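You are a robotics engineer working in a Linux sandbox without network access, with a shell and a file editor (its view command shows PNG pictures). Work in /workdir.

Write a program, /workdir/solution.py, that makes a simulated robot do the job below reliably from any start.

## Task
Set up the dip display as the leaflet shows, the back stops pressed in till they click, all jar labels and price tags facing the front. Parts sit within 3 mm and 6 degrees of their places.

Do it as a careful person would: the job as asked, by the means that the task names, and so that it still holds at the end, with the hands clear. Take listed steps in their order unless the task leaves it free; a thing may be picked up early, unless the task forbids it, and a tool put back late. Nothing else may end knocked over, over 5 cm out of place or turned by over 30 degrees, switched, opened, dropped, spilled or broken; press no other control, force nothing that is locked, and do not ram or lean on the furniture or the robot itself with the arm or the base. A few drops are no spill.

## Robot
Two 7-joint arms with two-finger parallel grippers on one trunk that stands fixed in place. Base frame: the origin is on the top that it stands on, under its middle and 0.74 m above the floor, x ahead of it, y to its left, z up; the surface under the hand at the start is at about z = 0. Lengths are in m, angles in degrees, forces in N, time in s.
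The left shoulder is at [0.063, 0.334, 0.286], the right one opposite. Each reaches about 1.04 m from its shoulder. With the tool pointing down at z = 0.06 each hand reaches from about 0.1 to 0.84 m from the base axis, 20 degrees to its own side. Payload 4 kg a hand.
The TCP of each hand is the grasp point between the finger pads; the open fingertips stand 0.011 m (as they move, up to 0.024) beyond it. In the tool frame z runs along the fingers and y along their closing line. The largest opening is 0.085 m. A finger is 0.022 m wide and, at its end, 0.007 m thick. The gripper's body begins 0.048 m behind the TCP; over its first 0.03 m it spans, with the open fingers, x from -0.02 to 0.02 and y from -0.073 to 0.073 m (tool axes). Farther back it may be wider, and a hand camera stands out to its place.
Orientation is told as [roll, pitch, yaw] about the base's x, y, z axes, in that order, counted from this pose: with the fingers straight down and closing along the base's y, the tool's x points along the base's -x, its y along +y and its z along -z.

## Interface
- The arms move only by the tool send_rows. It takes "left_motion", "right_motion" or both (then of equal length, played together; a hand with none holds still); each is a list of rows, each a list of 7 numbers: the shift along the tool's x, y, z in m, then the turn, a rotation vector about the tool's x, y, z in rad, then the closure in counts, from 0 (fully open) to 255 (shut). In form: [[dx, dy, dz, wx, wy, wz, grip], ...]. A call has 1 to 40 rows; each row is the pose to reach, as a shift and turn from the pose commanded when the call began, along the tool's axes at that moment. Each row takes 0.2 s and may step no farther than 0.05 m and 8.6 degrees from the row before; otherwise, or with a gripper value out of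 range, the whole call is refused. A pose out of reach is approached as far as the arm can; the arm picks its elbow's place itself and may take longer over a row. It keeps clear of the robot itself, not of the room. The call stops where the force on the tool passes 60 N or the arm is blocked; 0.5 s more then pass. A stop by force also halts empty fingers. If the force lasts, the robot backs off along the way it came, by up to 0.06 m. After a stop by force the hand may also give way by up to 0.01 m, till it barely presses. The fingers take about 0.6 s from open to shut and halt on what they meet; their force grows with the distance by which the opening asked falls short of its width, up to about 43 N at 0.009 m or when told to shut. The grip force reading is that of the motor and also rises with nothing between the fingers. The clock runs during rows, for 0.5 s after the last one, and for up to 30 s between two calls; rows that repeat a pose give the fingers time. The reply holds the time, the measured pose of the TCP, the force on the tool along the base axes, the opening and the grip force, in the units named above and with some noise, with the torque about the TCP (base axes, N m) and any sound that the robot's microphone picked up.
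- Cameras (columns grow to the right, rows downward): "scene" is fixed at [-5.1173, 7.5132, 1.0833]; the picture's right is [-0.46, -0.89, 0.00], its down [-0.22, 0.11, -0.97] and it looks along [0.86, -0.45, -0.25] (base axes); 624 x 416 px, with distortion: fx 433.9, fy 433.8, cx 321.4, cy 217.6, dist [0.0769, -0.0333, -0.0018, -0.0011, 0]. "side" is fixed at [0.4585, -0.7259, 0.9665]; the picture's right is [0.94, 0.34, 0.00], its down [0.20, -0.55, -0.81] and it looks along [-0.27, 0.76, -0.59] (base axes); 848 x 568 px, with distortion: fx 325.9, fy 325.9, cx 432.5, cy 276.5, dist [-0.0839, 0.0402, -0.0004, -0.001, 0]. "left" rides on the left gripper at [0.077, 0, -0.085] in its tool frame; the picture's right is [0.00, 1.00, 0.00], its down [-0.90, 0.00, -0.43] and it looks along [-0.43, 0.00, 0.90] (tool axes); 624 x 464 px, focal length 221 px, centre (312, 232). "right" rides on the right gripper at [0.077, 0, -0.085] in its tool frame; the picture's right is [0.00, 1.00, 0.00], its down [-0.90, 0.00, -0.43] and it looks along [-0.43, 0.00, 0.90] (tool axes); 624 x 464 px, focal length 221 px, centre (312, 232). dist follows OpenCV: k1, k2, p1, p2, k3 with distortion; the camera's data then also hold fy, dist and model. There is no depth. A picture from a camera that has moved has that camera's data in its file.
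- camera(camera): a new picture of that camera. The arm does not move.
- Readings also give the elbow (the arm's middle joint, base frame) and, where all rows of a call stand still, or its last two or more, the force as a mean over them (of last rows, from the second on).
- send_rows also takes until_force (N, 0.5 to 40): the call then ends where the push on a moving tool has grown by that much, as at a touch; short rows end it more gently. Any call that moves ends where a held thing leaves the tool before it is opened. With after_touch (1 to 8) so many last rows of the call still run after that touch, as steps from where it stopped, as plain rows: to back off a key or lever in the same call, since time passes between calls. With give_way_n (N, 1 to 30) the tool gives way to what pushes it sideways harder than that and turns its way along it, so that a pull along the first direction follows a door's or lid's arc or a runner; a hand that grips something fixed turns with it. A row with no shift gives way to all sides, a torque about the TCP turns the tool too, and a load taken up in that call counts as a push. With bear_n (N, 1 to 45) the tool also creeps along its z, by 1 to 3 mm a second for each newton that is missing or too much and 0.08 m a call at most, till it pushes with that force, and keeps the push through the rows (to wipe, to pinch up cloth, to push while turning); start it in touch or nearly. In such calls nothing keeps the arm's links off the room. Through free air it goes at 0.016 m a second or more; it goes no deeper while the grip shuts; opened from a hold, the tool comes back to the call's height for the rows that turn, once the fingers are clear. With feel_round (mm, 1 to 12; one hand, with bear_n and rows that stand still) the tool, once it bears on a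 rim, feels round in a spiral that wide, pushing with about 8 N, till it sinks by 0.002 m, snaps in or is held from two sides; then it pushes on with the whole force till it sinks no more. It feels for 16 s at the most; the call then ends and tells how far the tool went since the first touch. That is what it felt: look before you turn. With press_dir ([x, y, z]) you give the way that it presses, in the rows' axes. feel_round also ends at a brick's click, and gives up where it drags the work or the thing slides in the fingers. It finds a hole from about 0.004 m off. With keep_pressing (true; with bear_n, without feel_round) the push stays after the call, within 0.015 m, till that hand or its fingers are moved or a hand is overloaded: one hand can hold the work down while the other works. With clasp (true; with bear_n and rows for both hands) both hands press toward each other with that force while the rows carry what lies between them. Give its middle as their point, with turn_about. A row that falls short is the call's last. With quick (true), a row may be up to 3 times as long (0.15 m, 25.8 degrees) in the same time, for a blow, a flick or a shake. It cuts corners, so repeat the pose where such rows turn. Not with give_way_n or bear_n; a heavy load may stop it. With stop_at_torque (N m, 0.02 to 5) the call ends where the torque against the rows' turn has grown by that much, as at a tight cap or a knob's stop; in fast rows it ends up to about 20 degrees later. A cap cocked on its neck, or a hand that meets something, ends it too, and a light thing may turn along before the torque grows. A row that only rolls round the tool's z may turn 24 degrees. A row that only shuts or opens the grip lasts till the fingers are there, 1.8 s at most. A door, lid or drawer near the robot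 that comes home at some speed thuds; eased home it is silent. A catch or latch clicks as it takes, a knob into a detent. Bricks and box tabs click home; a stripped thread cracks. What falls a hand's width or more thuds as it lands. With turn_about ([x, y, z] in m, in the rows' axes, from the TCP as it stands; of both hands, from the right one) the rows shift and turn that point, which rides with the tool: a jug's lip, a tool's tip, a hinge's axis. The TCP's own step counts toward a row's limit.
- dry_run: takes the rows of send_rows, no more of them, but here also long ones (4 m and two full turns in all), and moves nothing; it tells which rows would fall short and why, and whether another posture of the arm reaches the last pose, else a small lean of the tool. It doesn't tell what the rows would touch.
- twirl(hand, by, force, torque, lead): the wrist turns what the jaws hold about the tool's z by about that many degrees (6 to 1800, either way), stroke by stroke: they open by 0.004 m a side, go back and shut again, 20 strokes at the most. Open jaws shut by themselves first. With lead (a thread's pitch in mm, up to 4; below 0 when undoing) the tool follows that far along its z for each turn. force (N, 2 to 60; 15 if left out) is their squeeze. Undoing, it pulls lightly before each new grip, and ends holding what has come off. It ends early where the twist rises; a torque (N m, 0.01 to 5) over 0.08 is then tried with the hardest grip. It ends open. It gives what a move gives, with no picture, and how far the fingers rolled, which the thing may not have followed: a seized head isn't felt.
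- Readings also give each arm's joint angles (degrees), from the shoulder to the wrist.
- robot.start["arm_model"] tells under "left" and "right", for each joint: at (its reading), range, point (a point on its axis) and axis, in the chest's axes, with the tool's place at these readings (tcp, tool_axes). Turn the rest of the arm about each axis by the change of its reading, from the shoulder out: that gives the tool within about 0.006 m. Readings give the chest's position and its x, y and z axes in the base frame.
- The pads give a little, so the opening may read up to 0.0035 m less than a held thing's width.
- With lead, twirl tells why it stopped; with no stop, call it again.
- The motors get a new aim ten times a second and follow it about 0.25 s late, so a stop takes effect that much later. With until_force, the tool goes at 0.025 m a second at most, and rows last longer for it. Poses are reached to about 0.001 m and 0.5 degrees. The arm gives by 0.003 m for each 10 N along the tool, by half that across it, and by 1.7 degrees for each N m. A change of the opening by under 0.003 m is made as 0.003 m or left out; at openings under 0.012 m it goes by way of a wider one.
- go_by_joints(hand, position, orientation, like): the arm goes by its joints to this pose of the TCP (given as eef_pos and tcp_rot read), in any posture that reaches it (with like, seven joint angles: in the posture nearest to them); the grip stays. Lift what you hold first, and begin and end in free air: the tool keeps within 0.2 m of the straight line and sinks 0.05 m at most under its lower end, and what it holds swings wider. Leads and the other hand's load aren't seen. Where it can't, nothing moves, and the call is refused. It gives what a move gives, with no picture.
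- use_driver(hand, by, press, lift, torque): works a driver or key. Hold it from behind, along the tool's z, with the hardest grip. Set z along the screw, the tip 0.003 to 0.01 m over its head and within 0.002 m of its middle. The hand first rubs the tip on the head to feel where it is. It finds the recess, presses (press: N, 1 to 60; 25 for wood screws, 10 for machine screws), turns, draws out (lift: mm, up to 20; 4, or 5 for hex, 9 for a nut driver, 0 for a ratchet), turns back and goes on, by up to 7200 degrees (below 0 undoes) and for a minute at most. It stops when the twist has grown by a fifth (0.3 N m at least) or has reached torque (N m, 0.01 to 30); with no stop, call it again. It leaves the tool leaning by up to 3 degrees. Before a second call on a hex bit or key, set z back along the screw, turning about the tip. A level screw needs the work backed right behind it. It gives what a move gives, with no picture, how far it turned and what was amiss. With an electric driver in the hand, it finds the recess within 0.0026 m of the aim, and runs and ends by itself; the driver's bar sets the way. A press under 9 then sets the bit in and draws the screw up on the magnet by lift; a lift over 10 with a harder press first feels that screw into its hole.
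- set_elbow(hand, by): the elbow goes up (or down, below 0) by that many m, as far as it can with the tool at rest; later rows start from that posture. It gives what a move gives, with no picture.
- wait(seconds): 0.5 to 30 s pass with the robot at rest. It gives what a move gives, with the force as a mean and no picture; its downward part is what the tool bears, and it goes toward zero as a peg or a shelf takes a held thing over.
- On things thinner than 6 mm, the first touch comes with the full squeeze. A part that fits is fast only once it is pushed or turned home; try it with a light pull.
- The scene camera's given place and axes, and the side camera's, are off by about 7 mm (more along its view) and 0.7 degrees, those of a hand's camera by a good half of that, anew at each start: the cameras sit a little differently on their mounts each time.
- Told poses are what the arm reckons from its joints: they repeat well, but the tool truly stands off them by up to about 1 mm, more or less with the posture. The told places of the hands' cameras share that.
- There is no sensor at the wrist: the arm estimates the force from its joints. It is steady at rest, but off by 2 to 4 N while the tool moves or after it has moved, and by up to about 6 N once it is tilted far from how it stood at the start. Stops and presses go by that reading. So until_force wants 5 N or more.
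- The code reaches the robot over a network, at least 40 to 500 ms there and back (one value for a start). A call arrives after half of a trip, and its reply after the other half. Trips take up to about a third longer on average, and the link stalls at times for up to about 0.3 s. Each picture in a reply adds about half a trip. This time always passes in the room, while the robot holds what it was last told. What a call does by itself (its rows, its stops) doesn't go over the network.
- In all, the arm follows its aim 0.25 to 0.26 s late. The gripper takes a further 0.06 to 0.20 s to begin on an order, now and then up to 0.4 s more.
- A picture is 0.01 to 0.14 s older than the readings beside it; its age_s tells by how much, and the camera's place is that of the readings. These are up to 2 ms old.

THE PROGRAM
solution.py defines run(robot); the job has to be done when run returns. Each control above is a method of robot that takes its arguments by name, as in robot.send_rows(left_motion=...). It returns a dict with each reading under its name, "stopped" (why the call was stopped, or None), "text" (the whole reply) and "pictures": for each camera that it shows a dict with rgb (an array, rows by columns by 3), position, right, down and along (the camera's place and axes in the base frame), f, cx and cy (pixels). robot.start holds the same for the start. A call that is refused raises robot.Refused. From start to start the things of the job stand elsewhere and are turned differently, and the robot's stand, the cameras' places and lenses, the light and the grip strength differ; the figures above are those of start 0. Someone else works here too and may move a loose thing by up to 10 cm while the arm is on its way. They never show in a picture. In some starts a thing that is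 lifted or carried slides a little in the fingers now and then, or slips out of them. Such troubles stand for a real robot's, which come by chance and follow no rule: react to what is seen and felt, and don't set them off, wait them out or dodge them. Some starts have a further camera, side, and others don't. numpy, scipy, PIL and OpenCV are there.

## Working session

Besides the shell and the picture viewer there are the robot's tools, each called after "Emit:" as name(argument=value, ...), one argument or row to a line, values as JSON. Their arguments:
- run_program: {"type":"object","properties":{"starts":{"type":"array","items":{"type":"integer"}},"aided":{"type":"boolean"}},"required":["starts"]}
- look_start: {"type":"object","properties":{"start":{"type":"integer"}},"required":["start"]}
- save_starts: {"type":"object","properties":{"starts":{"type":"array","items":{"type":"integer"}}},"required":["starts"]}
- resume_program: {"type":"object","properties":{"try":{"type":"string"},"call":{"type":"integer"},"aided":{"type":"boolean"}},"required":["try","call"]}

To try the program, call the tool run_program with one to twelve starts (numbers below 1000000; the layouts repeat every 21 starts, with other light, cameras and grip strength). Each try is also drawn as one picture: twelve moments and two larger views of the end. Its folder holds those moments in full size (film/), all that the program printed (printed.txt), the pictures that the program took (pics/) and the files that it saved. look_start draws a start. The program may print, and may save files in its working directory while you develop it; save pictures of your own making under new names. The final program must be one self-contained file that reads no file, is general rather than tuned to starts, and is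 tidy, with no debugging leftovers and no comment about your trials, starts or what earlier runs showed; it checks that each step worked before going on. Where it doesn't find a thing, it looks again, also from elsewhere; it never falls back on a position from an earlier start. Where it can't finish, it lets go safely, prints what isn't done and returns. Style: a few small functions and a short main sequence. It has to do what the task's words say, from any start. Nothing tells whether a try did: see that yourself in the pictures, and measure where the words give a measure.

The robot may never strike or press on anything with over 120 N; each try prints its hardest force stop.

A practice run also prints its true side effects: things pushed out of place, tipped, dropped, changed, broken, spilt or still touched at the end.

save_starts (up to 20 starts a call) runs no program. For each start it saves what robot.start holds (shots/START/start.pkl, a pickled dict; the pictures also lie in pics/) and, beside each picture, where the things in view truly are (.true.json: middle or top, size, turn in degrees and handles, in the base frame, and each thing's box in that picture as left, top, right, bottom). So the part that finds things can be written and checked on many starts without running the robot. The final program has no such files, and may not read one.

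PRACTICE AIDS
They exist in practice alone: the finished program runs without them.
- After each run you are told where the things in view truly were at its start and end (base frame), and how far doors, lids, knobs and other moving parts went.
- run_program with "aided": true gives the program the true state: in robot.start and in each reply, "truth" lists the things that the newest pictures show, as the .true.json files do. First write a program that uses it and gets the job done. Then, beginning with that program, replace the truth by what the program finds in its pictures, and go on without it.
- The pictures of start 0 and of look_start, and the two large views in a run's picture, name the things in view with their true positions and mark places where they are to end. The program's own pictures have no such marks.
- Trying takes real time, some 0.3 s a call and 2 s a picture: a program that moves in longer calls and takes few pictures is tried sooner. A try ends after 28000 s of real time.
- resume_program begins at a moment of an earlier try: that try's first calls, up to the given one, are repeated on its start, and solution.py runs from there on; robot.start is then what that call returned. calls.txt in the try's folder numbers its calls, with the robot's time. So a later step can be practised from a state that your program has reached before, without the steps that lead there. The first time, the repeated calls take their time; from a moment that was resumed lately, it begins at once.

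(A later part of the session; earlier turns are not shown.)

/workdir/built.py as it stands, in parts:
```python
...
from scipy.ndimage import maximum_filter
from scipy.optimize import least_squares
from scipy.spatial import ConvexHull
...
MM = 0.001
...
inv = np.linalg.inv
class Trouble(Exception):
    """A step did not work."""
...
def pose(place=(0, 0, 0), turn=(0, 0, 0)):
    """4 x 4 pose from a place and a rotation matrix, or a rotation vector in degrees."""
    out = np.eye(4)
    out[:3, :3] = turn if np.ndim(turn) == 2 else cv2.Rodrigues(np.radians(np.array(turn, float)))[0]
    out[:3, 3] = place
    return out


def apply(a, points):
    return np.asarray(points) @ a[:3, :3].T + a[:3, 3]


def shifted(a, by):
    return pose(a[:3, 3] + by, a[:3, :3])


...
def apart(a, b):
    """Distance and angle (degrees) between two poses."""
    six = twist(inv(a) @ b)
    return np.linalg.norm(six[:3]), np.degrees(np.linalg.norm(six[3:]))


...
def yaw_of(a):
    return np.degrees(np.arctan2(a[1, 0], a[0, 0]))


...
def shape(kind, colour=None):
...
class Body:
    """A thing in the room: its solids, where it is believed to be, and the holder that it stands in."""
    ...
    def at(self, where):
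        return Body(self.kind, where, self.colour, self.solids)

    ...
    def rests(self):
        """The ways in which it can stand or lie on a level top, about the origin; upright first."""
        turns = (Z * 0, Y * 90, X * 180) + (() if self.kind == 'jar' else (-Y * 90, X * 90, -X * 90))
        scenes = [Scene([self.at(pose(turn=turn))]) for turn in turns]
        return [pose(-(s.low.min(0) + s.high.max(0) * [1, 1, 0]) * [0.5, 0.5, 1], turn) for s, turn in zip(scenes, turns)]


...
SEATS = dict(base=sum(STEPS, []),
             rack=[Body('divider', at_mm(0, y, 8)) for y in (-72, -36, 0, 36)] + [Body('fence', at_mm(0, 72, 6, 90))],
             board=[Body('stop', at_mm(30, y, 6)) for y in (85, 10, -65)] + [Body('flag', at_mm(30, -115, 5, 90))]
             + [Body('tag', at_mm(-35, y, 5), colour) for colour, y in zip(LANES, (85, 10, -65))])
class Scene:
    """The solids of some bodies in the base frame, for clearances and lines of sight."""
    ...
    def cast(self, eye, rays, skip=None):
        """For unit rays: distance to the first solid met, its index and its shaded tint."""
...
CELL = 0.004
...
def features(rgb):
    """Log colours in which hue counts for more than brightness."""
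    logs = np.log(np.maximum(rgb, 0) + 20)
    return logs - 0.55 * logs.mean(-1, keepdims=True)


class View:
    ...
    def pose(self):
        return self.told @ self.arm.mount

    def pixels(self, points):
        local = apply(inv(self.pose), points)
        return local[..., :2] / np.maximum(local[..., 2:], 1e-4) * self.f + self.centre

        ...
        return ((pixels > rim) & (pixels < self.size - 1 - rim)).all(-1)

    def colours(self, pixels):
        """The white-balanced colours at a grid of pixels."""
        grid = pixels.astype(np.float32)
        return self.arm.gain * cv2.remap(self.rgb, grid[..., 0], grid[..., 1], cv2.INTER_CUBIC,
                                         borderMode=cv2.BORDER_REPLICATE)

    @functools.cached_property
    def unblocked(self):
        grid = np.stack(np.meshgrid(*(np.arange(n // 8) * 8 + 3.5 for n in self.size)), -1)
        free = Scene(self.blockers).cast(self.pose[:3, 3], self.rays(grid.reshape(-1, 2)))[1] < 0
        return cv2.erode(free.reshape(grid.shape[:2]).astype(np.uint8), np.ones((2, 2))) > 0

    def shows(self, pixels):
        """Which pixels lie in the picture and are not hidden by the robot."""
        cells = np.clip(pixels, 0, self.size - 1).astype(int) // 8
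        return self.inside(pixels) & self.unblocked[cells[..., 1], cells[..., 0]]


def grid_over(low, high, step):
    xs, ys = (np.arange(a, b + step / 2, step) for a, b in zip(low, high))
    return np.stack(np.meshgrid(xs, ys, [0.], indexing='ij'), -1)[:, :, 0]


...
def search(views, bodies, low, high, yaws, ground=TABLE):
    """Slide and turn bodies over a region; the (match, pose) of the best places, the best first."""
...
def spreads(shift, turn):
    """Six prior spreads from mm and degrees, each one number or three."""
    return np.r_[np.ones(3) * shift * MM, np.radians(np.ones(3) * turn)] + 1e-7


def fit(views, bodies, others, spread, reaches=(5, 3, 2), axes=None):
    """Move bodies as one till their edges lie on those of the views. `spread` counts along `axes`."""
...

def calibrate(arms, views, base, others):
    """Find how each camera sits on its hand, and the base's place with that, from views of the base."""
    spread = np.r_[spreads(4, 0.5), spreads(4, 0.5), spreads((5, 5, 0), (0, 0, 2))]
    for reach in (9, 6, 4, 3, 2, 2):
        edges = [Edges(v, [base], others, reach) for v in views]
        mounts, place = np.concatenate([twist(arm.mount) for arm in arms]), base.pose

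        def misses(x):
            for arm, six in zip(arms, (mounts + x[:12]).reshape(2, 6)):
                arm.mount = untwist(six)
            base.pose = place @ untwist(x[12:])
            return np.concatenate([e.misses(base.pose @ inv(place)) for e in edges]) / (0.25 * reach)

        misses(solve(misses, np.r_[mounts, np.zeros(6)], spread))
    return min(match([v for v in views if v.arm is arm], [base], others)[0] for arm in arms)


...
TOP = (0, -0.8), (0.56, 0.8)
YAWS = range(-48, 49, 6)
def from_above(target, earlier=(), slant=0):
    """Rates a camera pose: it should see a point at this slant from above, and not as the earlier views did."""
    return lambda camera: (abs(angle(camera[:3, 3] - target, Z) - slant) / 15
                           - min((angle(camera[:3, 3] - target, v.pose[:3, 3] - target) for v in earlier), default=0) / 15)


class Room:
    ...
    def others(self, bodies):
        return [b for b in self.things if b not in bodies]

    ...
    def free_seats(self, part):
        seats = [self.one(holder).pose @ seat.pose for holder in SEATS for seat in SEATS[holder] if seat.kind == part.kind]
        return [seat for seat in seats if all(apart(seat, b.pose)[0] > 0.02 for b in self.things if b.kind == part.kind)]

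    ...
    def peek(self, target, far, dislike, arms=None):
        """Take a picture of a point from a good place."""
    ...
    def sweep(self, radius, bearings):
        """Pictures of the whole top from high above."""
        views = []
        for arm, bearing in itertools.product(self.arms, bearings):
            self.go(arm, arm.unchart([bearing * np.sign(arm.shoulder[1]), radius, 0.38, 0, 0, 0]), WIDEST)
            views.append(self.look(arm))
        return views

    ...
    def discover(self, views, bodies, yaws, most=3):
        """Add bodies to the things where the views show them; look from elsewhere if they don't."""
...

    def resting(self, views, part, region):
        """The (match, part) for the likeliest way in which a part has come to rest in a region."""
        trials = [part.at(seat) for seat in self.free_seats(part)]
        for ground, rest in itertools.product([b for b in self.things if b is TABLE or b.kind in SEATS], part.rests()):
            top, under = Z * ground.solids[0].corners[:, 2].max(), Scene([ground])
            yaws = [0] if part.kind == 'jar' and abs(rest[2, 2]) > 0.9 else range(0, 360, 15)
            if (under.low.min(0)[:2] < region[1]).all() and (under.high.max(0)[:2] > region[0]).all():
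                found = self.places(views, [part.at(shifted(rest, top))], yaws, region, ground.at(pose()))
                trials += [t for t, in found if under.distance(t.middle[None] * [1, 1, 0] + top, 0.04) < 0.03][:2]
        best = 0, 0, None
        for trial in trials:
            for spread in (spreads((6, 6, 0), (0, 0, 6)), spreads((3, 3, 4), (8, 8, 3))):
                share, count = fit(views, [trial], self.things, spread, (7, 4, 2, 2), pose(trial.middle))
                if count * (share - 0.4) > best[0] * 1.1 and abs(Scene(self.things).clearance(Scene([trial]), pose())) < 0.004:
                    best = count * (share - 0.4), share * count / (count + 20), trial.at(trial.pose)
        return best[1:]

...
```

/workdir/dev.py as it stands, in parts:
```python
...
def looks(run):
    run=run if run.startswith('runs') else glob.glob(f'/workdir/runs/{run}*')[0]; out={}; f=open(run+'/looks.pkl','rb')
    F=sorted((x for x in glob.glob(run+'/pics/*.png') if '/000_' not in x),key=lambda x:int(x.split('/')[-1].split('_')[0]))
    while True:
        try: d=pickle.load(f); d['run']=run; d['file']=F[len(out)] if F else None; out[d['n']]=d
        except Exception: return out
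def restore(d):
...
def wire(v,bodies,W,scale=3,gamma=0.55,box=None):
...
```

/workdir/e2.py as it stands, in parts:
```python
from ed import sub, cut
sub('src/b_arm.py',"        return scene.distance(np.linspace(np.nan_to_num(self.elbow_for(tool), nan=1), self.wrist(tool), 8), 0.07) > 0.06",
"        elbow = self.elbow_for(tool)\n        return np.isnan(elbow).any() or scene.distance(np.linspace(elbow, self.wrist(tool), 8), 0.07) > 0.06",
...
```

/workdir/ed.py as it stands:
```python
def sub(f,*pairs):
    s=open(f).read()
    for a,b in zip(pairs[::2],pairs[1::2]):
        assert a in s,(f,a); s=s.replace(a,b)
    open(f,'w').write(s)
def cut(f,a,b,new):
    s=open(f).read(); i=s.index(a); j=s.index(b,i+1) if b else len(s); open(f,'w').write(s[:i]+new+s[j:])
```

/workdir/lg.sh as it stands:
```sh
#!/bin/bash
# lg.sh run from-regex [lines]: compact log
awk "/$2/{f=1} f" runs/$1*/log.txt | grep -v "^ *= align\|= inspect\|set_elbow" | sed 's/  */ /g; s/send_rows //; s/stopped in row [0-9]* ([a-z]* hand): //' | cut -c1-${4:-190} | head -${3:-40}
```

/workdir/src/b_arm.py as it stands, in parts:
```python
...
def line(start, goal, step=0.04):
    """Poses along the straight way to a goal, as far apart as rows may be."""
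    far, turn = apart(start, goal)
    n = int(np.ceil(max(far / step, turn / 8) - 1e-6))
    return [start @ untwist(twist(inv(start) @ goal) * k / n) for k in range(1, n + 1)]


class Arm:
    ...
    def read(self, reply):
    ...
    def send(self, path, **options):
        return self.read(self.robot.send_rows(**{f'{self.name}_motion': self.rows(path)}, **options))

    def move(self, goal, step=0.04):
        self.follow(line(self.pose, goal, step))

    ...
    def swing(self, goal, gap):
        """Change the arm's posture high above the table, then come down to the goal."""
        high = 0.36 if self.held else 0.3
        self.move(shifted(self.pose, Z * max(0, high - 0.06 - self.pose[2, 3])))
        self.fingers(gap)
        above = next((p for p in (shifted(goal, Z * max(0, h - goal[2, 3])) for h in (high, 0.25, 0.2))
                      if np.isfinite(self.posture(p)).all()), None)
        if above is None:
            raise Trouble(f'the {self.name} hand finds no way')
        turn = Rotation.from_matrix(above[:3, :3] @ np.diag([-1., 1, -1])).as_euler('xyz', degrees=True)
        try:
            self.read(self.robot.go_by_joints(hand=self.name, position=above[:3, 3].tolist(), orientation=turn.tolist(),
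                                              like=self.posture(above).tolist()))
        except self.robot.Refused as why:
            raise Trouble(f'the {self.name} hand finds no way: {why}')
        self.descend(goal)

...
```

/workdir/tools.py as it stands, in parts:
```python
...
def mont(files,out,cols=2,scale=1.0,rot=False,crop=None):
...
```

Emit:
run_program(
  starts=[44,49],
  aided=true,
)

```text
start 44: the program ran to its end; ended at 1119 s after 652 calls; force stops 0; side effects: none; picture: runs/024_start44/film.png
truly, at the start (base frame, m): lane divider middle [0.347, 0.484, 0.034], turned -100.0 degrees; lane divider middle [0.341, 0.448, 0.034], turned -100.0 degrees; lane divider middle [0.335, 0.413, 0.034], turned -100.0 degrees; lane divider middle [0.328, 0.377, 0.034], turned -100.0 degrees; front fence middle [0.353, 0.519, 0.023], turned -10.0 degrees; red price tag middle [0.178, -0.034, 0.026], turned -111.0 degrees; red bean curd jar middle [0.335, -0.095, 0.037], turned -130.0 degrees; red bean curd jar middle [0.432, -0.223, 0.037], turned -30.0 degrees; yellow price tag middle [0.151, -0.104, 0.026], turned -111.0 degrees; yellow sesame dip jar middle [0.339, -0.218, 0.037], turned -75.0 degrees; yellow sesame dip jar middle [0.43, 0.008, 0.037], turned -107.0 degrees; green price tag middle [0.124, -0.173, 0.026], turned -111.0 degrees; green chive dip jar middle [0.335, -0.01, 0.037], turned -35.0 degrees; green chive dip jar middle [0.485, -0.085, 0.037], turned -147.0 degrees; offer flag middle [0.166, -0.245, 0.083], turned -21.0 degrees; back stop middle [0.239, -0.057, 0.037], turned -111.0 degrees
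truly, at the end (base frame, m): lane divider middle [0.347, 0.484, 0.034], turned -100.0 degrees; lane divider middle [0.341, 0.448, 0.034], turned -100.0 degrees; lane divider middle [0.335, 0.413, 0.034], turned -100.0 degrees; lane divider middle [0.328, 0.377, 0.034], turned -100.0 degrees; front fence middle [0.353, 0.519, 0.023], turned -10.0 degrees; red price tag middle [0.195, -0.013, 0.039], turned -112.0 degrees; red bean curd jar middle [0.291, 0.269, 0.057], turned -90.0 degrees; red bean curd jar middle [0.432, -0.223, 0.037], turned -30.0 degrees; yellow price tag middle [0.145, -0.093, 0.039], turned -111.0 degrees; yellow sesame dip jar middle [0.339, -0.218, 0.037], turned -75.0 degrees; yellow sesame dip jar middle [0.291, 0.201, 0.057], turned -89.0 degrees; green price tag middle [0.124, -0.173, 0.026], turned -111.0 degrees; green chive dip jar middle [0.291, 0.133, 0.057], turned -90.0 degrees; green chive dip jar middle [0.488, -0.087, 0.037], turned -149.0 degrees; offer flag middle [0.166, -0.245, 0.083], turned -21.0 degrees; back stop middle [0.239, -0.057, 0.037], turned -111.0 degrees
the red jar was dropped on purpose
the yellow jar was dropped on purpose
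the red tag was dropped on purpose
no hand can bring the red tag to its place
the yellow tag was dropped on purpose
Stopped: cannot find the yellow tag. Not done: divider, divider, divider, divider, stop, stop, stop, fence, red jar, yellow jar, green jar, red tag, yellow tag, green tag, flag
END t=1119 cpu=523 calls=652

start 49: the program ran to its end; ended at 497 s after 336 calls; force stops 0; side effects: none; picture: runs/024_start49/film.png
truly, at the start (base frame, m): lane divider middle [0.186, 0.193, 0.034], turned -90.0 degrees; lane divider middle [0.186, 0.157, 0.034], turned -90.0 degrees; lane divider middle [0.186, 0.121, 0.034], turned -90.0 degrees; lane divider middle [0.186, 0.085, 0.034], turned -90.0 degrees; front fence middle [0.186, 0.229, 0.023], turned 0.0 degrees; red price tag middle [0.185, -0.346, 0.026], turned -94.0 degrees; red bean curd jar middle [0.335, -0.395, 0.037], turned -130.0 degrees; red bean curd jar middle [0.501, -0.439, 0.037], turned -10.0 degrees; yellow price tag middle [0.179, -0.421, 0.026], turned -94.0 degrees; yellow sesame dip jar middle [0.345, -0.492, 0.037], turned -63.0 degrees; yellow sesame dip jar middle [0.445, -0.303, 0.037], turned -115.0 degrees; green price tag middle [0.174, -0.496, 0.026], turned -94.0 degrees; green chive dip jar middle [0.337, -0.3, 0.037], turned -25.0 degrees; green chive dip jar middle [0.42, -0.395, 0.037], turned -130.0 degrees; offer flag middle [0.236, -0.551, 0.083], turned -4.0 degrees; back stop middle [0.249, -0.351, 0.037], turned -94.0 degrees
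truly, at the end (base frame, m): lane divider middle [0.186, 0.193, 0.034], turned -90.0 degrees; lane divider middle [0.186, 0.157, 0.034], turned -90.0 degrees; lane divider middle [0.186, 0.121, 0.034], turned -90.0 degrees; lane divider middle [0.186, 0.085, 0.034], turned -90.0 degrees; front fence middle [0.186, 0.229, 0.023], turned 0.0 degrees; red price tag middle [0.185, -0.346, 0.026], turned -94.0 degrees; red bean curd jar middle [0.344, -0.366, 0.027], turned -69.0 degrees; red bean curd jar middle [0.29, -0.031, 0.057], turned -89.0 degrees; yellow price tag middle [0.179, -0.421, 0.026], turned -94.0 degrees; yellow sesame dip jar middle [0.345, -0.492, 0.037], turned -63.0 degrees; yellow sesame dip jar middle [0.29, -0.1, 0.057], turned -92.0 degrees; green price tag middle [0.109, -0.459, 0.005], turned -117.0 degrees; green chive dip jar middle [0.291, -0.169, 0.057], turned -89.0 degrees; green chive dip jar middle [0.42, -0.395, 0.037], turned -130.0 degrees; offer flag middle [0.236, -0.551, 0.083], turned -4.0 degrees; back stop middle [0.249, -0.351, 0.037], turned -94.0 degrees
the fingers missed the yellow jar
the yellow jar has been moved
the red jar was dropped on purpose
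the yellow jar was dropped on purpose
the green tag was dropped on purpose
Stopped: the left hand did not get through: out of reach. Not done: divider, divider, divider, divider, stop, stop, stop, fence, red jar, yellow jar, green jar, red tag, yellow tag, green tag, flag
END t=496 cpu=55 calls=336
```

```bash
cd /workdir && ./lg.sh 024_start44 'INJECT drop red jar' 150 200 | grep -v "^ *#.* t=.* left 1[02] \|^ *#.* t=.* right 1[02] " | cut -c1-200 | head -120
```

```text
INJECT drop red jar
 !! pick: Lost the red jar was dropped on purpose
!! fill: Lost the red jar was dropped on purpose
Mishap: the red jar was dropped on purpose
> refind #106 t=164 red jar@[ 325.5 -149.9 63.8]/-33 up[ 0.33 -0.58 0.74]
 look #113 left (peek) 
 = resting [] red jar@[ 325.5 -149.9 63.8]/-33 up[ 0.33 -0.58 0.74] [[ 0.19345809 -0.24592223] [0.47345809 0.03407777]] -> [0.581 red jar@[ 331.7 -161.1 4.5]/-1 up[ 0.04 -0.08 1. ]] (2.1s)
 look #117 left (peek) 
 look #121 left (peek) 
 look #129 right (peek) 
 = resting [] red jar@[ 325.5 -149.9 63.8]/-33 up[ 0.33 -0.58 0.74] [[ 0.2693871 -0.21539404] [ 0.3893871 -0.09539404]] -> [0.874 red jar@[ 329.5 -156.7 -0. ]/1] (2.5s)
> fill #129 t=200 red jar@[ 1.5 68. 20. ]/0
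 look #133 right (peek) red jar true-est [-0.5 -0.3 0. ] yaw -42.0 tilt 0
 look #137 right (peek) red jar true-est [-0.5 -0.3 0. ] yaw -76.0 tilt 0
 = face red jar@[ 329.5 -156.7 -0. ]/1 8 -> True (1.8s)
 = next_move red jar@[ 329.5 -156.7 -0. ]/-42 [291.8 267.9 20. ]/-0.0 -> 0.548 red jar@[ 329.5 -156.7 -0. ]/-42 right grasp(w46 [ 0. 0. 83.] lean0) [291.8 267.9 20. ]/-0.0 (0.1s)
 > pick #137 t=213 right red jar@[ 329.5 -156.7 -0. ]/-42 grasp(w46 [ 0. 0. 83.] lean0)
 look #142 right (pick) red jar true-est [-0.5 -0.3 0. ] yaw 1.0 tilt 0
 > put #149 t=225 right [291.8 267.9 20. ]/-0.0
 look #154 right (put) red jar* true-est [-0.5 0. 0.7] yaw 0.8 tilt 0
 look #164 right (fill) red jar true-est [-0.7 0.8 -0.2] yaw -0.0 tilt 0
 look #175 left (peek) red jar true-est [-0.6 0.9 0.2] yaw -0.0 tilt 0
 = face red jar@[291.7 268. 19.8]/0 2 -> True (0.9s)
 = check_label red jar@[291.7 268. 19.8]/0 -> 1 (0.9s)
> fill #175 t=262 yellow jar@[ 1.5 0. 20. ]/0
 = face yellow jar@[429.9 8.2 0. ]/1 8 -> True (0.0s)
 = next_move yellow jar@[429.9 8.2 0. ]/-17 [291.7 200. 19.9]/0.0 -> 0.331 yellow jar@[429.9 8.2 0. ]/-17 left grasp(w46 [ 2. -1. 82.] lean10) [291.7 200. 19.9]/0.0 (0.1s)
 > pick #175 t=262 left yellow jar@[429.9 8.2 0. ]/-17 grasp(w46 [ 2. -1. 82.] lean10)
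 look #181 left (pick) yellow jar true-est [ 0.1 -0.2 -0. ] yaw 0.2 tilt 0
INJECT drop yellow jar
 !! pick: Lost the yellow jar was dropped on purpose
!! fill: Lost the yellow jar was dropped on purpose
Mishap: the yellow jar was dropped on purpose
> refind #191 t=282 yellow jar@[450.9 -43.8 63.4]/-9 up[ 0.43 -0.51 0.74]
 look #198 left (peek) green jar true-est [ 2.3 -2.1 0. ] yaw -60.2 tilt 0
 = resting [] yellow jar@[450.9 -43.8 63.4]/-9 up[ 0.43 -0.51 0.74] [[ 0.29327436 -0.1424662 ] [0.57327436 0.1375338 ]] -> [0.64 yellow jar@[456.9 -44.7 0.3]/-2 up[ 0.03 -0.04 1. ]] (2.6s)
 look #202 left (peek) green jar true-est [ 2.3 -2.1 0. ] yaw -60.2 tilt 0
 look #211 right (peek) green jar true-est [ 2.3 -2.1 0. ] yaw -60.2 tilt 0
 look #217 right (peek) green jar true-est [ 2.3 -2.1 0. ] yaw -60.2 tilt 0
 = resting [] yellow jar@[450.9 -43.8 63.4]/-9 up[ 0.43 -0.51 0.74] [[ 0.39484487 -0.10219776] [0.51484487 0.01780224]] -> [0.676 yellow jar@[454.8 -43. -0. ]/-2] (2.2s)
> fill #217 t=321 yellow jar@[ 1.5 0. 20. ]/0
 look #221 right (peek) green jar true-est [ 2.3 -2.1 0. ] yaw -60.2 tilt 0; yellow jar true-est [0.2 0. 0. ] yaw -14.6 tilt 0
 look #225 right (peek) green jar true-est [ 2.3 -2.1 0. ] yaw -60.2 tilt 0; yellow jar true-est [0.2 0. 0. ] yaw -14.6 tilt 0
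 look #230 right (peek) green jar true-est [ 2.3 -2.1 0. ] yaw -60.2 tilt 0; yellow jar true-est [0.2 0. 0. ] yaw -14.6 tilt 0
 = face yellow jar@[454.8 -43. -0. ]/-2 8 -> True (2.7s)
 = next_move yellow jar@[454.8 -43. -0. ]/-17 [291.7 200. 19.9]/0.0 -> 0.131 yellow jar@[454.8 -43. -0. ]/-17 right grasp(w46 [ 0. 0. 83.] lean0) [291.7 200. 19.9]/0.0 (0.1s)
 > pick #230 t=337 right yellow jar@[454.8 -43. -0. ]/-17 grasp(w46 [ 0. 0. 83.] lean0)
 look #235 right (pick) green jar true-est [ 2.3 -2.1 0. ] yaw -60.2 tilt 0; yellow jar true-est [0.2 0. 0. ] yaw 0.4 tilt 0
 > put #242 t=349 right [291.7 200. 19.9]/0.0
 look #247 right (put) green jar true-est [ 2.3 -2.1 0. ] yaw -60.2 tilt 0; yellow jar* true-est [ 0.1 -0. 0.8] yaw 1.0 tilt 0
 look #257 right (fill) green jar true-est [ 2.3 -2.1 0. ] yaw -60.2 tilt 0; yellow jar true-est [-0.7 0.6 -0.2] yaw 1.0 tilt 0
 look #262 right (peek) green jar true-est [ 2.3 -2.1 0. ] yaw -60.2 tilt 0; yellow jar true-est [-0.6 0.6 0.1] yaw 1.0 tilt 0
 = face yellow jar@[291.7 200.2 19.9]/0 2 -> True (0.8s)
 = check_label yellow jar@[291.7 200.2 19.9]/0 -> 0 (0.8s)
> fill #262 t=370 green jar@[ 1.5 -68. 20. ]/0
 = face green jar@[334.9 -9.5 -0. ]/0 8 -> True (0.0s)
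 = next_move green jar@[334.9 -9.5 -0. ]/55 [291.7 132.2 20.2]/0.0 -> 0.000144 green jar@[334.9 -9.5 -0. ]/55 right grasp(w46 [ 0. 0. 83.] lean0) [291.7 132.2 20.2]/0.0 (0.1s)
 > pick #262 t=370 right green jar@[334.9 -9.5 -0. ]/55 grasp(w46 [ 0. 0. 83.] lean0)
 look #267 right (pick) green jar true-est [ 0.1 -0.5 0. ] yaw -0.2 tilt 0; green jar true-est [ 2.3 -2.1 0. ] yaw -60.2 tilt 0
 > put #274 t=383 right [291.7 132.2 20.2]/0.0
 look #279 right (put) green jar* true-est [-0.8 -0.1 0.7] yaw -0.3 tilt 0; green jar true-est [ 2.3 -2.1 0. ] yaw -60.2 tilt 0
 look #287 right (fill) green jar true-est [-0.8 0.5 -0.5] yaw -0.0 tilt 0; green jar true-est [ 2.3 -2.1 0. ] yaw -60.2 tilt 0
 look #292 right (peek) green jar true-est [-0.4 0.3 -0.6] yaw -0.0 tilt 0; green jar true-est [ 2.3 -2.1 0. ] yaw -60.2 tilt 0
 = face green jar@[291.5 132.5 20.6]/0 2 -> True (0.9s)
 = check_label green jar@[291.5 132.5 20.6]/0 -> 3 (0.9s)
> check #292 t=401 
 look #296 right (peek) green jar true-est [-0.4 0.3 -0.6] yaw -0.0 tilt 0; green jar true-est [ 2.3 -2.1 0. ] yaw -60.2 tilt 0
> fill #296 t=404 red tag@[-114. 68. 5.]/0
 = next_move red tag@[179. -33.8 5. ]/-21 [176.2 267.8 4.1]/0.1 -> 0.6 red tag@[179. -33.8 5. ]/-21 right grasp(w9 [ 0. 0. 44.] lean1) [176.2 267.8 4.1]/0.1 (1.2s)
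 > pick #296 t=404 right red tag@[179. -33.8 5. ]/-21 grasp(w9 [ 0. 0. 44.] lean1)
 look #301 right (pick) red tag true-est [-0.9 -0.2 -0. ] yaw 0.5 tilt 0; green jar true-est [ 2.3 -2.1 0. ] yaw -60.2 tilt 0
INJECT drop red tag
 !! pick: Lost the red tag was dropped on purpose
!! fill: Lost the red tag was dropped on purpose
Mishap: the red tag was dropped on purpose
> refind #310 t=421 red tag@[188.3 -24.6 32.4]/-21
 look #316 right (peek) green jar true-est [ 2.3 -2.1 0. ] yaw -60.2 tilt 0
 = resting [] red tag@[188.3 -24.6 32.4]/-21 [[ 0.04821869 -0.16458394] [0.32821869 0.11541606]] -> [0.524 red tag@[197.4 -11.2 -0. ]/-21] (4.5s)
 look #320 right (peek) green jar true-est [ 2.3 -2.1 0. ] yaw -60.2 tilt 0
 look #324 right (peek) green jar true-est [ 2.3 -2.1 0. ] yaw -60.2 tilt 0
 look #328 right (peek) green jar true-est [ 2.3 -2.1 0. ] yaw -60.2 tilt 0
 = resting [] red tag@[188.3 -24.6 32.4]/-21 [[ 0.13735837 -0.07118851] [0.25735837 0.04881149]] -> [0 None] (2.4s)
 look #336 left (sweep) green jar true-est [ 2.3 -2.1 0. ] yaw -60.2 tilt 0
 look #340 left (sweep) green jar true-est [ 2.3 -2.1 0. ] yaw -60.2 tilt 0
 look #344 left (sweep) green jar true-est [ 2.3 -2.1 0. ] yaw -60.2 tilt 0
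 look #351 right (sweep) green jar true-est [ 2.3 -2.1 0. ] yaw -60.2 tilt 0
 look #355 right (sweep) green jar true-est [ 2.3 -2.1 0. ] yaw -60.2 tilt 0
 look #359 right (sweep) green jar true-est [ 2.3 -2.1 0. ] yaw -60.2 tilt 0
 = resting [] red tag@[188.3 -24.6 32.4]/-21 [[0 -0.8] [0.56 0.8]] -> [0.575 red tag@[202.1 174.4 20. ]/-180] (37.6s)
 look #364 right (peek) green jar true-est [ 2.3 -2.1 0. ] yaw -60.2 tilt 0
 look #372 left (peek) green jar true-est [ 2.3 -2.1 0. ] yaw -60.2 tilt 0
 look #377 left (peek) green jar true-est [ 2.3 -2.1 0. ] yaw -60.2 tilt 0
 = resting [] red tag@[188.3 -24.6 32.4]/-21 [[0.14206881 0.11443851] [0.26206881 0.23443851]] -> [0.425 red tag@[205.7 225.8 20. ]/-0] (3.6s)
 look #381 left (sweep) green jar true-est [ 2.3 -2.1 0. ] yaw -60.2 tilt 0
 look #385 left (sweep) green jar true-est [ 2.3 -2.1 0. ] yaw -60.2 tilt 0
 look #389 left (sweep) green jar true-est [ 2.3 -2.1 0. ] yaw -60.2 tilt 0
 look #397 right (sweep) green jar true-est [ 2.3 -2.1 0. ] yaw -60.2 tilt 0
 look #401 right (sweep) green jar true-est [ 2.3 -2.1 0. ] yaw -60.2 tilt 0
 look #405 right (sweep) green jar true-est [ 2.3 -2.1 0. ] yaw -60.2 tilt 0
 = resting [] red tag@[188.3 -24.6 32.4]/-21 [[0 -0.8] [0.56 0.8]] -> [0.519 red tag@[195.5 -13.4 59.4]/158 up[ 0.02 -0. -1. ]] (53.5s)
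 look #410 right (peek) green jar true-est [ 2.3 -2.1 0. ] yaw -60.2 tilt 0
 look #415 right (peek) green jar true-est [ 2.3 -2.1 0. ] yaw -60.2 tilt 0
 look #420 right (peek) green jar true-est [ 2.3 -2.1 0. ] yaw -60.2 tilt 0
 = resting [] red tag@[188.3 -24.6 32.4]/-21 [[ 0.13515 -0.07339022] [0.25515 0.04660978]] -> [0.396 red tag@[197.7 -12.7 39.7]/159 up[ 0.02 -0.05 -1. ]] (3.0s)
 look #429 left (sweep) green jar true-est [ 2.3 -2.1 0. ] yaw -60.2 tilt 0
 look #433 left (sweep) green jar true-est [ 2.3 -2.1 0. ] yaw -60.2 tilt 0
 look #437 left (sweep) green jar true-est [ 2.3 -2.1 0. ] yaw -60.2 tilt 0
 look #445 right (sweep) green jar true-est [ 2.3 -2.1 0. ] yaw -60.2 tilt 0
 look #449 right (sweep) green jar true-est [ 2.3 -2.1 0. ] yaw -60.2 tilt 0
 look #453 right (sweep) green jar true-est [ 2.3 -2.1 0. ] yaw -60.2 tilt 0
 = resting [] red tag@[188.3 -24.6 32.4]/-21 [[0 -0.8] [0.56 0.8]] -> [0.594 red tag@[204.1 272.6 25.8]/-171 up[ 0.9 0.09 -0.43]] (70.2s)
 look #459 right (peek) green jar true-est [ 2.3 -2.1 0. ] yaw -60.2 tilt 0
 look #468 left (peek) green jar true-est [ 2.3 -2.1 0. ] yaw -60.2 tilt 0
 look #472 left (peek) green jar true-est [ 2.3 -2.1 0. ] yaw -60.2 tilt 0
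 = resting [] red tag@[188.3 -24.6 32.4]/-21 [[0.12527293 0.21400871] [0.24527293 0.33400871]] -> [0.523 red tag@[196.4 287. 42.2]/-180 up[ 0.26 -0.01 -0.96]] (2.8s)
> fill #472 t=734 red tag@[-114. 68. 5.]/0
 = next_move red tag@[196.4 287. 42.2]/-180 up[ 0.26 -0.01 -0.96] [176.2 267.8 4.1]/0.1 -> inf None None None None (55.3s)
!! fill: Trouble no hand can bring the red tag to its place
Mishap: no hand can bring the red tag to its place
> fill #472 t=734 yellow tag@[-114. 0. 5.]/0
```

```bash
cd /workdir && ./lg.sh 024_start49 'INJECT drop red jar' 200 220 | grep -v "^ *#.* t=.* left 1[02] \|^ *#.* t=.* right 1[02] \|look #\|= face\|check_label" | cut -c1-220 | head -60; cat > t49.py <<'EOF'
from dev import *
L=looks('024_start44'); ims=[]
for n in (316,320,324,328):
    v,W,_=restore(L[n]); u=v.pixels(np.array([.195,-.013,.039])).astype(int); im=cv2.imread(L[n]['file'])
    ims.append(np.pad(im,((90,90),(90,90),(0,0)))[u[1]:u[1]+180,u[0]:u[0]+180])
mont(ims,'m1.png',4,2)
EOF
OMP_NUM_THREADS=1 python t49.py
```

```text
INJECT drop red jar
 !! pick: Lost the red jar was dropped on purpose
!! fill: Lost the red jar was dropped on purpose
Mishap: the red jar was dropped on purpose
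> refind #166 t=245 red jar@[ 281.7 -379.9 65.7]/-51 up[-0.6 -0.3 0.75]
 = resting [] red jar@[ 281.7 -379.9 65.7]/-51 up[-0.6 -0.3 0.75] [[ 0.18444149 -0.53284189] [ 0.46444149 -0.25284189]] -> [0.566 red jar@[ 308.9 -380.3 27. ]/-102 up[-1. -0. -0.]] (2.2s)
 = resting [] red jar@[ 281.7 -379.9 65.7]/-51 up[-0.6 -0.3 0.75] [[ 0.31138273 -0.41598658] [ 0.43138273 -0.29598658]] -> [0.528 red jar@[ 309.2 -380.5 27. ]/-128 up[-1. -0. -0.]] (2.1s)
> fill #184 t=263 red jar@[ 1.5 68. 20. ]/0
 = next_move red jar@[ 501.1 -438.6 -0. ]/80 [291.7 -32.1 19.8]/-0.1 -> 0.0115 red jar@[ 501.1 -438.6 -0. ]/80 right grasp(w46 [ 0. 0. 83.] lean0) [291.7 -32.1 19.8]/-0.1 (0.2s)
 > pick #202 t=290 right red jar@[ 501.1 -438.6 -0. ]/80 grasp(w46 [ 0. 0. 83.] lean0)
 > put #216 t=308 right [291.7 -32.1 19.8]/-0.1
> fill #238 t=335 yellow jar@[ 1.5 0. 20. ]/0
 = next_move yellow jar@[ 444. -223.4 -0. ]/-25 [ 291.2 -100.2 19.9]/0.0 -> 0.00477 yellow jar@[ 444. -223.4 -0. ]/-25 right grasp(w46 [ 0. 0. 83.] lean0) [ 291.2 -100.2 19.9]/0.0 (0.1s)
 > pick #238 t=335 right yellow jar@[ 444. -223.4 -0. ]/-25 grasp(w46 [ 0. 0. 83.] lean0)
INJECT drop yellow jar
 !! pick: Lost the yellow jar was dropped on purpose
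!! fill: Lost the yellow jar was dropped on purpose
Mishap: the yellow jar was dropped on purpose
> refind #254 t=356 yellow jar@[ 469.7 -171.6 66. ]/-26 up[0.02 0.67 0.74]
 = resting [] yellow jar@[ 469.7 -171.6 66. ]/-26 up[0.02 0.67 0.74] [[ 0.30949913 -0.3516791 ] [ 0.58949913 -0.0716791 ]] -> [0.72 yellow jar@[ 468.8 -164.4 -0. ]/2] (2.5s)
> fill #261 t=366 yellow jar@[ 1.5 0. 20. ]/0
 = next_move yellow jar@[ 468.8 -164.4 -0. ]/-23 [ 291.2 -100.2 19.9]/0.0 -> 0.464 yellow jar@[ 468.8 -164.4 -0. ]/-23 left grasp(w46 [-2. 1. 82.] lean10) [ 291.2 -100.2 19.9]/0.0 (0.1s)
 > pick #274 t=394 left yellow jar@[ 468.8 -164.4 -0. ]/-23 grasp(w46 [-2. 1. 82.] lean10)
 > put #286 t=409 left [ 291.2 -100.2 19.9]/0.0
> check #313 t=450 
> fill #317 t=453 green tag@[-114. -68. 5.]/0
 = next_move green tag@[ 174.4 -495.7 5. ]/-4 [ 176.1 -167.8 4.7]/0.1 -> 8.85 green tag@[ 174.4 -495.7 5. ]/-4 left grasp(w9 [ 0. 30. 53.] lean26) [ 176.1 -167.8 4.7]/0.1 (3.8s)
 > pick #317 t=453 left green tag@[ 174.4 -495.7 5. ]/-4 grasp(w9 [ 0. 30. 53.] lean26)
 > swing #321 t=465 left [ 177.9 -445.9 98.2]/-94.1 0.019
 #323 t=481 go_by_joints left [ 177.9 -445.6 300.4] F [1.4, -0.1, -0.8] gap 0.0187 
INJECT drop green tag
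 !! pick: Lost the green tag was dropped on purpose
!! fill: Lost the green tag was dropped on purpose
Mishap: the green tag was dropped on purpose
> refind #334 t=493 green tag@[ 167.5 -492.2 29.6]/-4
 > swing #334 t=493 left [183. 668.4 340. ]/70.0 0.085
 !! swing: Trouble the left hand did not get through: out of reach
!! refind: Trouble the left hand did not get through: out of reach
Stopped: the left hand did not get through: out of reach. Not done: divider, divider, divider, divider, stop, stop, stop, fence, red jar, yellow jar, green jar, red tag, yellow tag, green tag, flag
> swing #335 t=495 left [183. 668.4 340. ]/70.0 0.085
!! swing: Trouble the left hand did not get through: out of reach
END t=496 cpu=55 calls=336
```

View /workdir/m1.png

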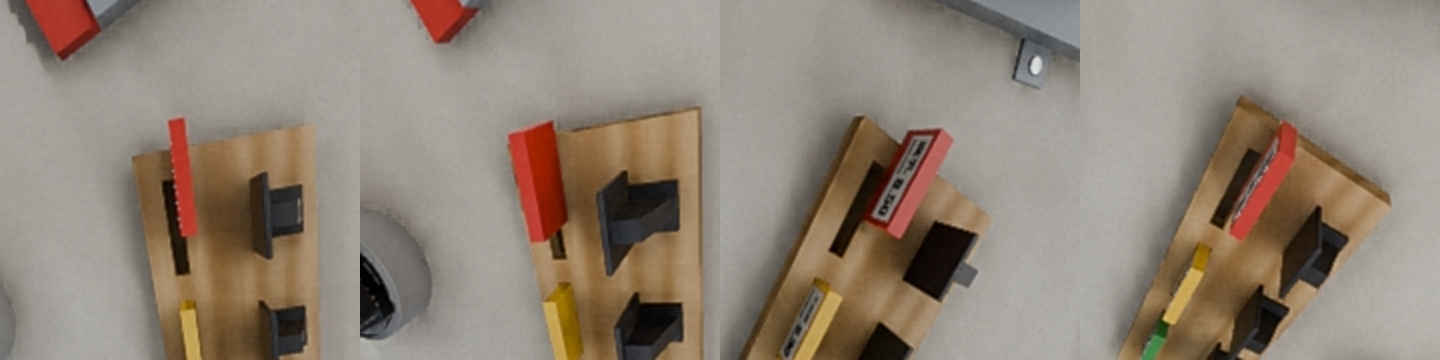

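```bash
cd /workdir && cp -r src src_bak3 && cat > e4.py <<'EOF'
from ed import *
sub('src/a_geom.py','from scipy.optimize import least_squares','from scipy.optimize import least_squares, minimize')
sub('src/c_see.py',
'''    @functools.cached_property
    def unblocked(self):
        grid = np.stack(np.meshgrid(*(np.arange(n // 8) * 8 + 3.5 for n in self.size)), -1)
        free = Scene(self.blockers).cast(self.pose[:3, 3], self.rays(grid.reshape(-1, 2)))[1] < 0
        return cv2.erode(free.reshape(grid.shape[:2]).astype(np.uint8), np.ones((2, 2))) > 0
''','''    def render(self, bodies, cell):
        """The height and the tint of the bodies or the robot, in cells of so many pixels."""
        grid = np.stack(np.meshgrid(*((np.arange(n // cell) + 0.5) * cell - 0.5 for n in self.size)), -1)
        rays = self.rays(grid.reshape(-1, 2))
        depth, _, tints = Scene(bodies + self.blockers).cast(self.pose[:3, 3], rays)
        return (self.pose[2, 3] + depth * rays[:, 2]).reshape(grid.shape[:2]), tints.reshape(*grid.shape[:2], 3)

    @functools.cached_property
    def unblocked(self):
        return cv2.erode(np.isinf(self.render([], 8)[0]).astype(np.uint8), np.ones((2, 2))) > 0
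''',
'''def calibrate(''','''def stray_patch(view, part, things):
    """A map of a view: 1 on the largest patch of a part's tints that lies on a bare top, -1 on the rest of those tops."""
    shades = features(np.array([s.tint * k for s in part.solids[:1 + (part.kind == 'jar')] for k in (0.5, 0.65, 0.8, 1, 1.2)]))

    def unlike(colours):
        return functools.reduce(np.minimum, (np.linalg.norm(features(colours) - shade, axis=-1) for shade in shades))

    heights, tints = view.render(things, 2)
    contrast = cv2.erode(np.nan_to_num(unlike(tints)) * (np.abs(heights) < 0.021), np.ones((3, 3)))
    contrast = cv2.resize(contrast, None, fx=2, fy=2, interpolation=cv2.INTER_NEAREST).clip(0, 0.6)
    stray = (unlike(view.rgb * view.arm.gain) < contrast / 2).astype(np.uint8)
    stray = cv2.morphologyEx(stray, cv2.MORPH_OPEN, np.ones((3, 3)))
    patches = cv2.connectedComponents(cv2.dilate(stray, np.ones((9, 9))))[1] * stray
    out = np.where(contrast > 0.1, -1, 0).astype(np.float32)
    if stray.any():
        largest = patches == np.bincount(patches[stray > 0]).argmax()
        cv2.fillConvexPoly(out, cv2.convexHull(cv2.findNonZero(largest.astype(np.uint8))), 1)
    return out


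def patch_middle(views, maps, low, high):
    """The point in a region on which the views' patches best agree, or None."""
    heights = np.arange(0.005, 0.07, 0.005)
    grid, votes = np.vstack([grid_over(low, high, CELL) + Z * z for z in heights]), 0
    for view, patch in zip(views, maps):
        pixels = view.pixels(grid).astype(np.float32)
        votes = votes + cv2.remap(cv2.GaussianBlur(patch.clip(0), (0, 0), 12), pixels[..., 0], pixels[..., 1], cv2.INTER_LINEAR)
    best = (votes * (1 - np.abs(grid[..., 2] - 0.03))).argmax()
    return grid.reshape(-1, 3)[best] if votes.max() > 0.05 else None


def cover(views, maps, part):
    """How well a part's outline covers the views' patches and no more: 1 at best."""
    corners, total = apply(part.pose, np.vstack([s.corners for s in part.solids])), 0
    for view, patch in zip(views, maps):
        hull = cv2.convexHull((view.pixels(corners).clip(0, view.size - 1) * 8).round().astype(np.int32))
        left, top, wide, high = cv2.boundingRect(hull // 8)
        window = patch[top:top + high, left:left + wide]
        total += (window * cv2.fillConvexPoly(np.zeros_like(window), hull - np.int32([left, top]) * 8, 1, shift=3)).sum()
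    return total


def calibrate(''')
cut('src/e_s_find.py','    def resting(',None,'''    def resting(self, views, part, spot):
        """The (match, part) for the likeliest way in which a part has come to rest near a spot."""
        def moved(trial, x):
            return trial.at(pose(trial.middle + x[:3] * MM, Z * x[3]) @ shifted(trial.pose, -trial.middle))

        maps = [stray_patch(view, part, self.things) for view in views]
        middle = patch_middle(views, maps, spot[:2] - 0.06, spot[:2] + 0.06)
        trials = [part.at(seat) for seat in self.free_seats(part) if apart(seat, pose(spot))[0] < 0.15]
        for rest in [] if middle is None else part.rests():
            centred = shifted(rest, -np.mean([apply(rest, s.corners.mean(0)) for s in part.solids[-1:]], 0))
            for yaws in (range(0, 180, 15), range(180, 360, 15)):
                trial = max((part.at(pose(middle, Z * yaw) @ centred) for yaw in yaws), key=lambda t: cover(views, maps, t))
                x = minimize(lambda x: -cover(views, maps, moved(trial, x)), np.zeros(4), method='Nelder-Mead',
                             options=dict(initial_simplex=np.eye(5, 4) * 8, maxfev=120, xatol=0.3, fatol=10)).x
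                trials.append(moved(trial, x))
        best = 0, 0, None
        for trial in trials:
            for spread in (spreads(3, (0, 0, 4)), spreads(3, (8, 8, 3))):
                share, count = fit(views, [trial], self.things, spread, (5, 3, 2, 2), pose(trial.middle))
                if DEBUG: print('   ', np.round(trial.middle*1000,1), round(yaw_of(trial.pose)), trial.pose[2,:3].round(2), 'cover %.2f share %.2f n %d'%(cover(views,maps,trial)/sum(m.clip(0).sum() for m in maps),share,count))
                if count * (share - 0.4) > best[0] * 1.1:
                    best = count * (share - 0.4), share * count / (count + 20), trial.at(trial.pose)
        return best[1:]

    def refind(self, thing):
        """Look for a thing from several sides round the place where it was last, then everywhere."""
        group = self.group(thing) if thing.kind in SEATS else [thing]
        self.things, self.searching = self.others(group), True
        spot = thing.middle * [1, 1, 0]
        views = [self.peek(spot, 0.3, from_above(spot))]
        if thing.kind in SEATS:
            self.discover(views, [b.at(inv(thing.pose) @ b.pose) for b in group], YAWS)
        else:
            for radius in (0.3, 0.22, 0.4, None):
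                region = TOP if len(views) > 1 else (spot[:2] - 0.2, spot[:2] + 0.2)
                middle = patch_middle(views, [stray_patch(view, thing, self.things) for view in views], *region)
                spot, close = spot if middle is None else middle, []
                for _ in range(3):
                    close.append(self.peek(spot, 0.26, from_above(spot, close, 30)))
                match, found = self.resting(close, thing, spot)
                if match > 0.45:
                    break
                if not radius:
                    raise Trouble(f'cannot find the {thing}')
                views = self.sweep(radius, (-35, 15, 65))
            self.things.append(found)
        self.searching = False


DEBUG = False
''')
sub('src/b_arm.py','''        self.move(shifted(self.pose, Z * max(0, high - 0.06 - self.pose[2, 3])))
''','''        self.send(line(self.pose, shifted(self.pose, Z * max(0, high - 0.06 - self.pose[2, 3]))) or [self.pose])
''')
EOF
python e4.py; cat > t50.py <<'EOF'
from dev import *
import built, time
built.DEBUG=len(sys.argv)>3
def cases(run):
    "(part name, top view n, close view ns)"
    L=looks(run); log=open(L[next(iter(L))]['run']+'/log.txt').read().split('\n'); out=[]
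    import re
    for i,l in enumerate(log):
        if l.strip().startswith('> refind'):
            name=re.search(r't=\d+ (.*?)@',l).group(1); ns=[]
            for m in log[i+1:]:
                if m.startswith('>') or '(sweep)' in m or len(ns)==4: break
                if 'look #' in m: ns.append(int(re.search(r'#(\d+)',m).group(1)))
            if len(ns)==4: out.append((name,ns))
    return L,out
class R(Room):
    def __init__(s,W): s.things=W
ims=[]
for run in sys.argv[1].split(','):
  L,C=cases(run)
  for k,(name,ns) in enumerate(C):
    if len(sys.argv)>2 and sys.argv[2]!='all' and str(k) not in sys.argv[2]: continue
    V=[restore(L[n])[0] for n in ns]; W=restore(L[ns[0]])[1]; w=name.split(); part=Body(w[-1],pose(),w[0] if len(w)>1 else None)
    t=time.process_time()
    eye=V[0].pose[:3,3]
    mid=patch_middle(V[:1],[stray_patch(V[0],part,W)],eye[:2]-0.25,eye[:2]+0.25)
    if mid is None: print(run,k,name,'no patch'); continue
    m,f=R(W).resting(V[1:],part,mid)
    T=[t for n in ns for t in L[n]['truth'] if w[-1] in t['name'] and w[0] in t['name']]
    c=(lambda S:apply(f.pose,(S.low.min(0)+S.high.max(0))/2))(Scene([f.at(pose())])) if f else mid
    T=min(T,key=lambda t:np.linalg.norm(t['centre']-c))
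    print(run,k,name,'top',np.round(mid*1000),'match %.2f'%m,f and (np.round(c*1000,1),round(yaw_of(f.pose)),f.pose[2,:3].round(2)),'| true',np.round(np.array(T['centre'])*1000,1),T['yaw']+90,T['tilt'],'%.1fs'%(time.process_time()-t))
    for v in V:
        u=v.pixels(np.array(T['centre'])).astype(int).clip(0,v.size); im=wire(v,[f],W+[f],2,0.8) if f else cv2.resize(v.rgb[...,::-1].astype('u1'),None,fx=2,fy=2)
        M=cv2.resize((stray_patch(v,part,W)>0).astype('u1'),None,fx=2,fy=2,interpolation=0); cv2.drawContours(im,cv2.findContours(M,0,1)[0],-1,(255,255,0),1)
        ims.append(np.pad(im,((100,100),(100,100),(0,0)))[2*u[1]:2*u[1]+200,2*u[0]:2*u[0]+200])
mont(ims,'m1.png',8)
EOF
OMP_NUM_THREADS=1 python t50.py 024_start44,024_start49
```

```text
024_start44 0 red jar top [ 329. -164.   30.] match 0.39 (array([ 322.9, -165.2,   16.8]), 27, array([0.19, 0.04, 0.98])) | true [ 329. -157.   37.] -41.0 0 2.7s
024_start44 1 yellow jar top [456. -45.  30.] match 0.69 (array([454.2, -43.9,  36.1]), 7, array([-0.02, -0.02,  1.  ])) | true [455. -43.  37.] -17.0 0 2.7s
024_start44 2 red tag top [195. -14.  30.] match 0.45 (array([195.5, -13.3,  38.7]), 158, array([0., 0., 1.])) | true [195. -13.  39.] -22.0 0 4.4s
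024_start44 3 yellow tag top [144. -88.  30.] match 0.00 None | true [145. -93.  39.] -21.0 0 3.4s
024_start49 0 red jar top [ 363. -351.   30.] match 0.00 None | true [ 344. -366.   27.] 21.0 90 2.5s
```

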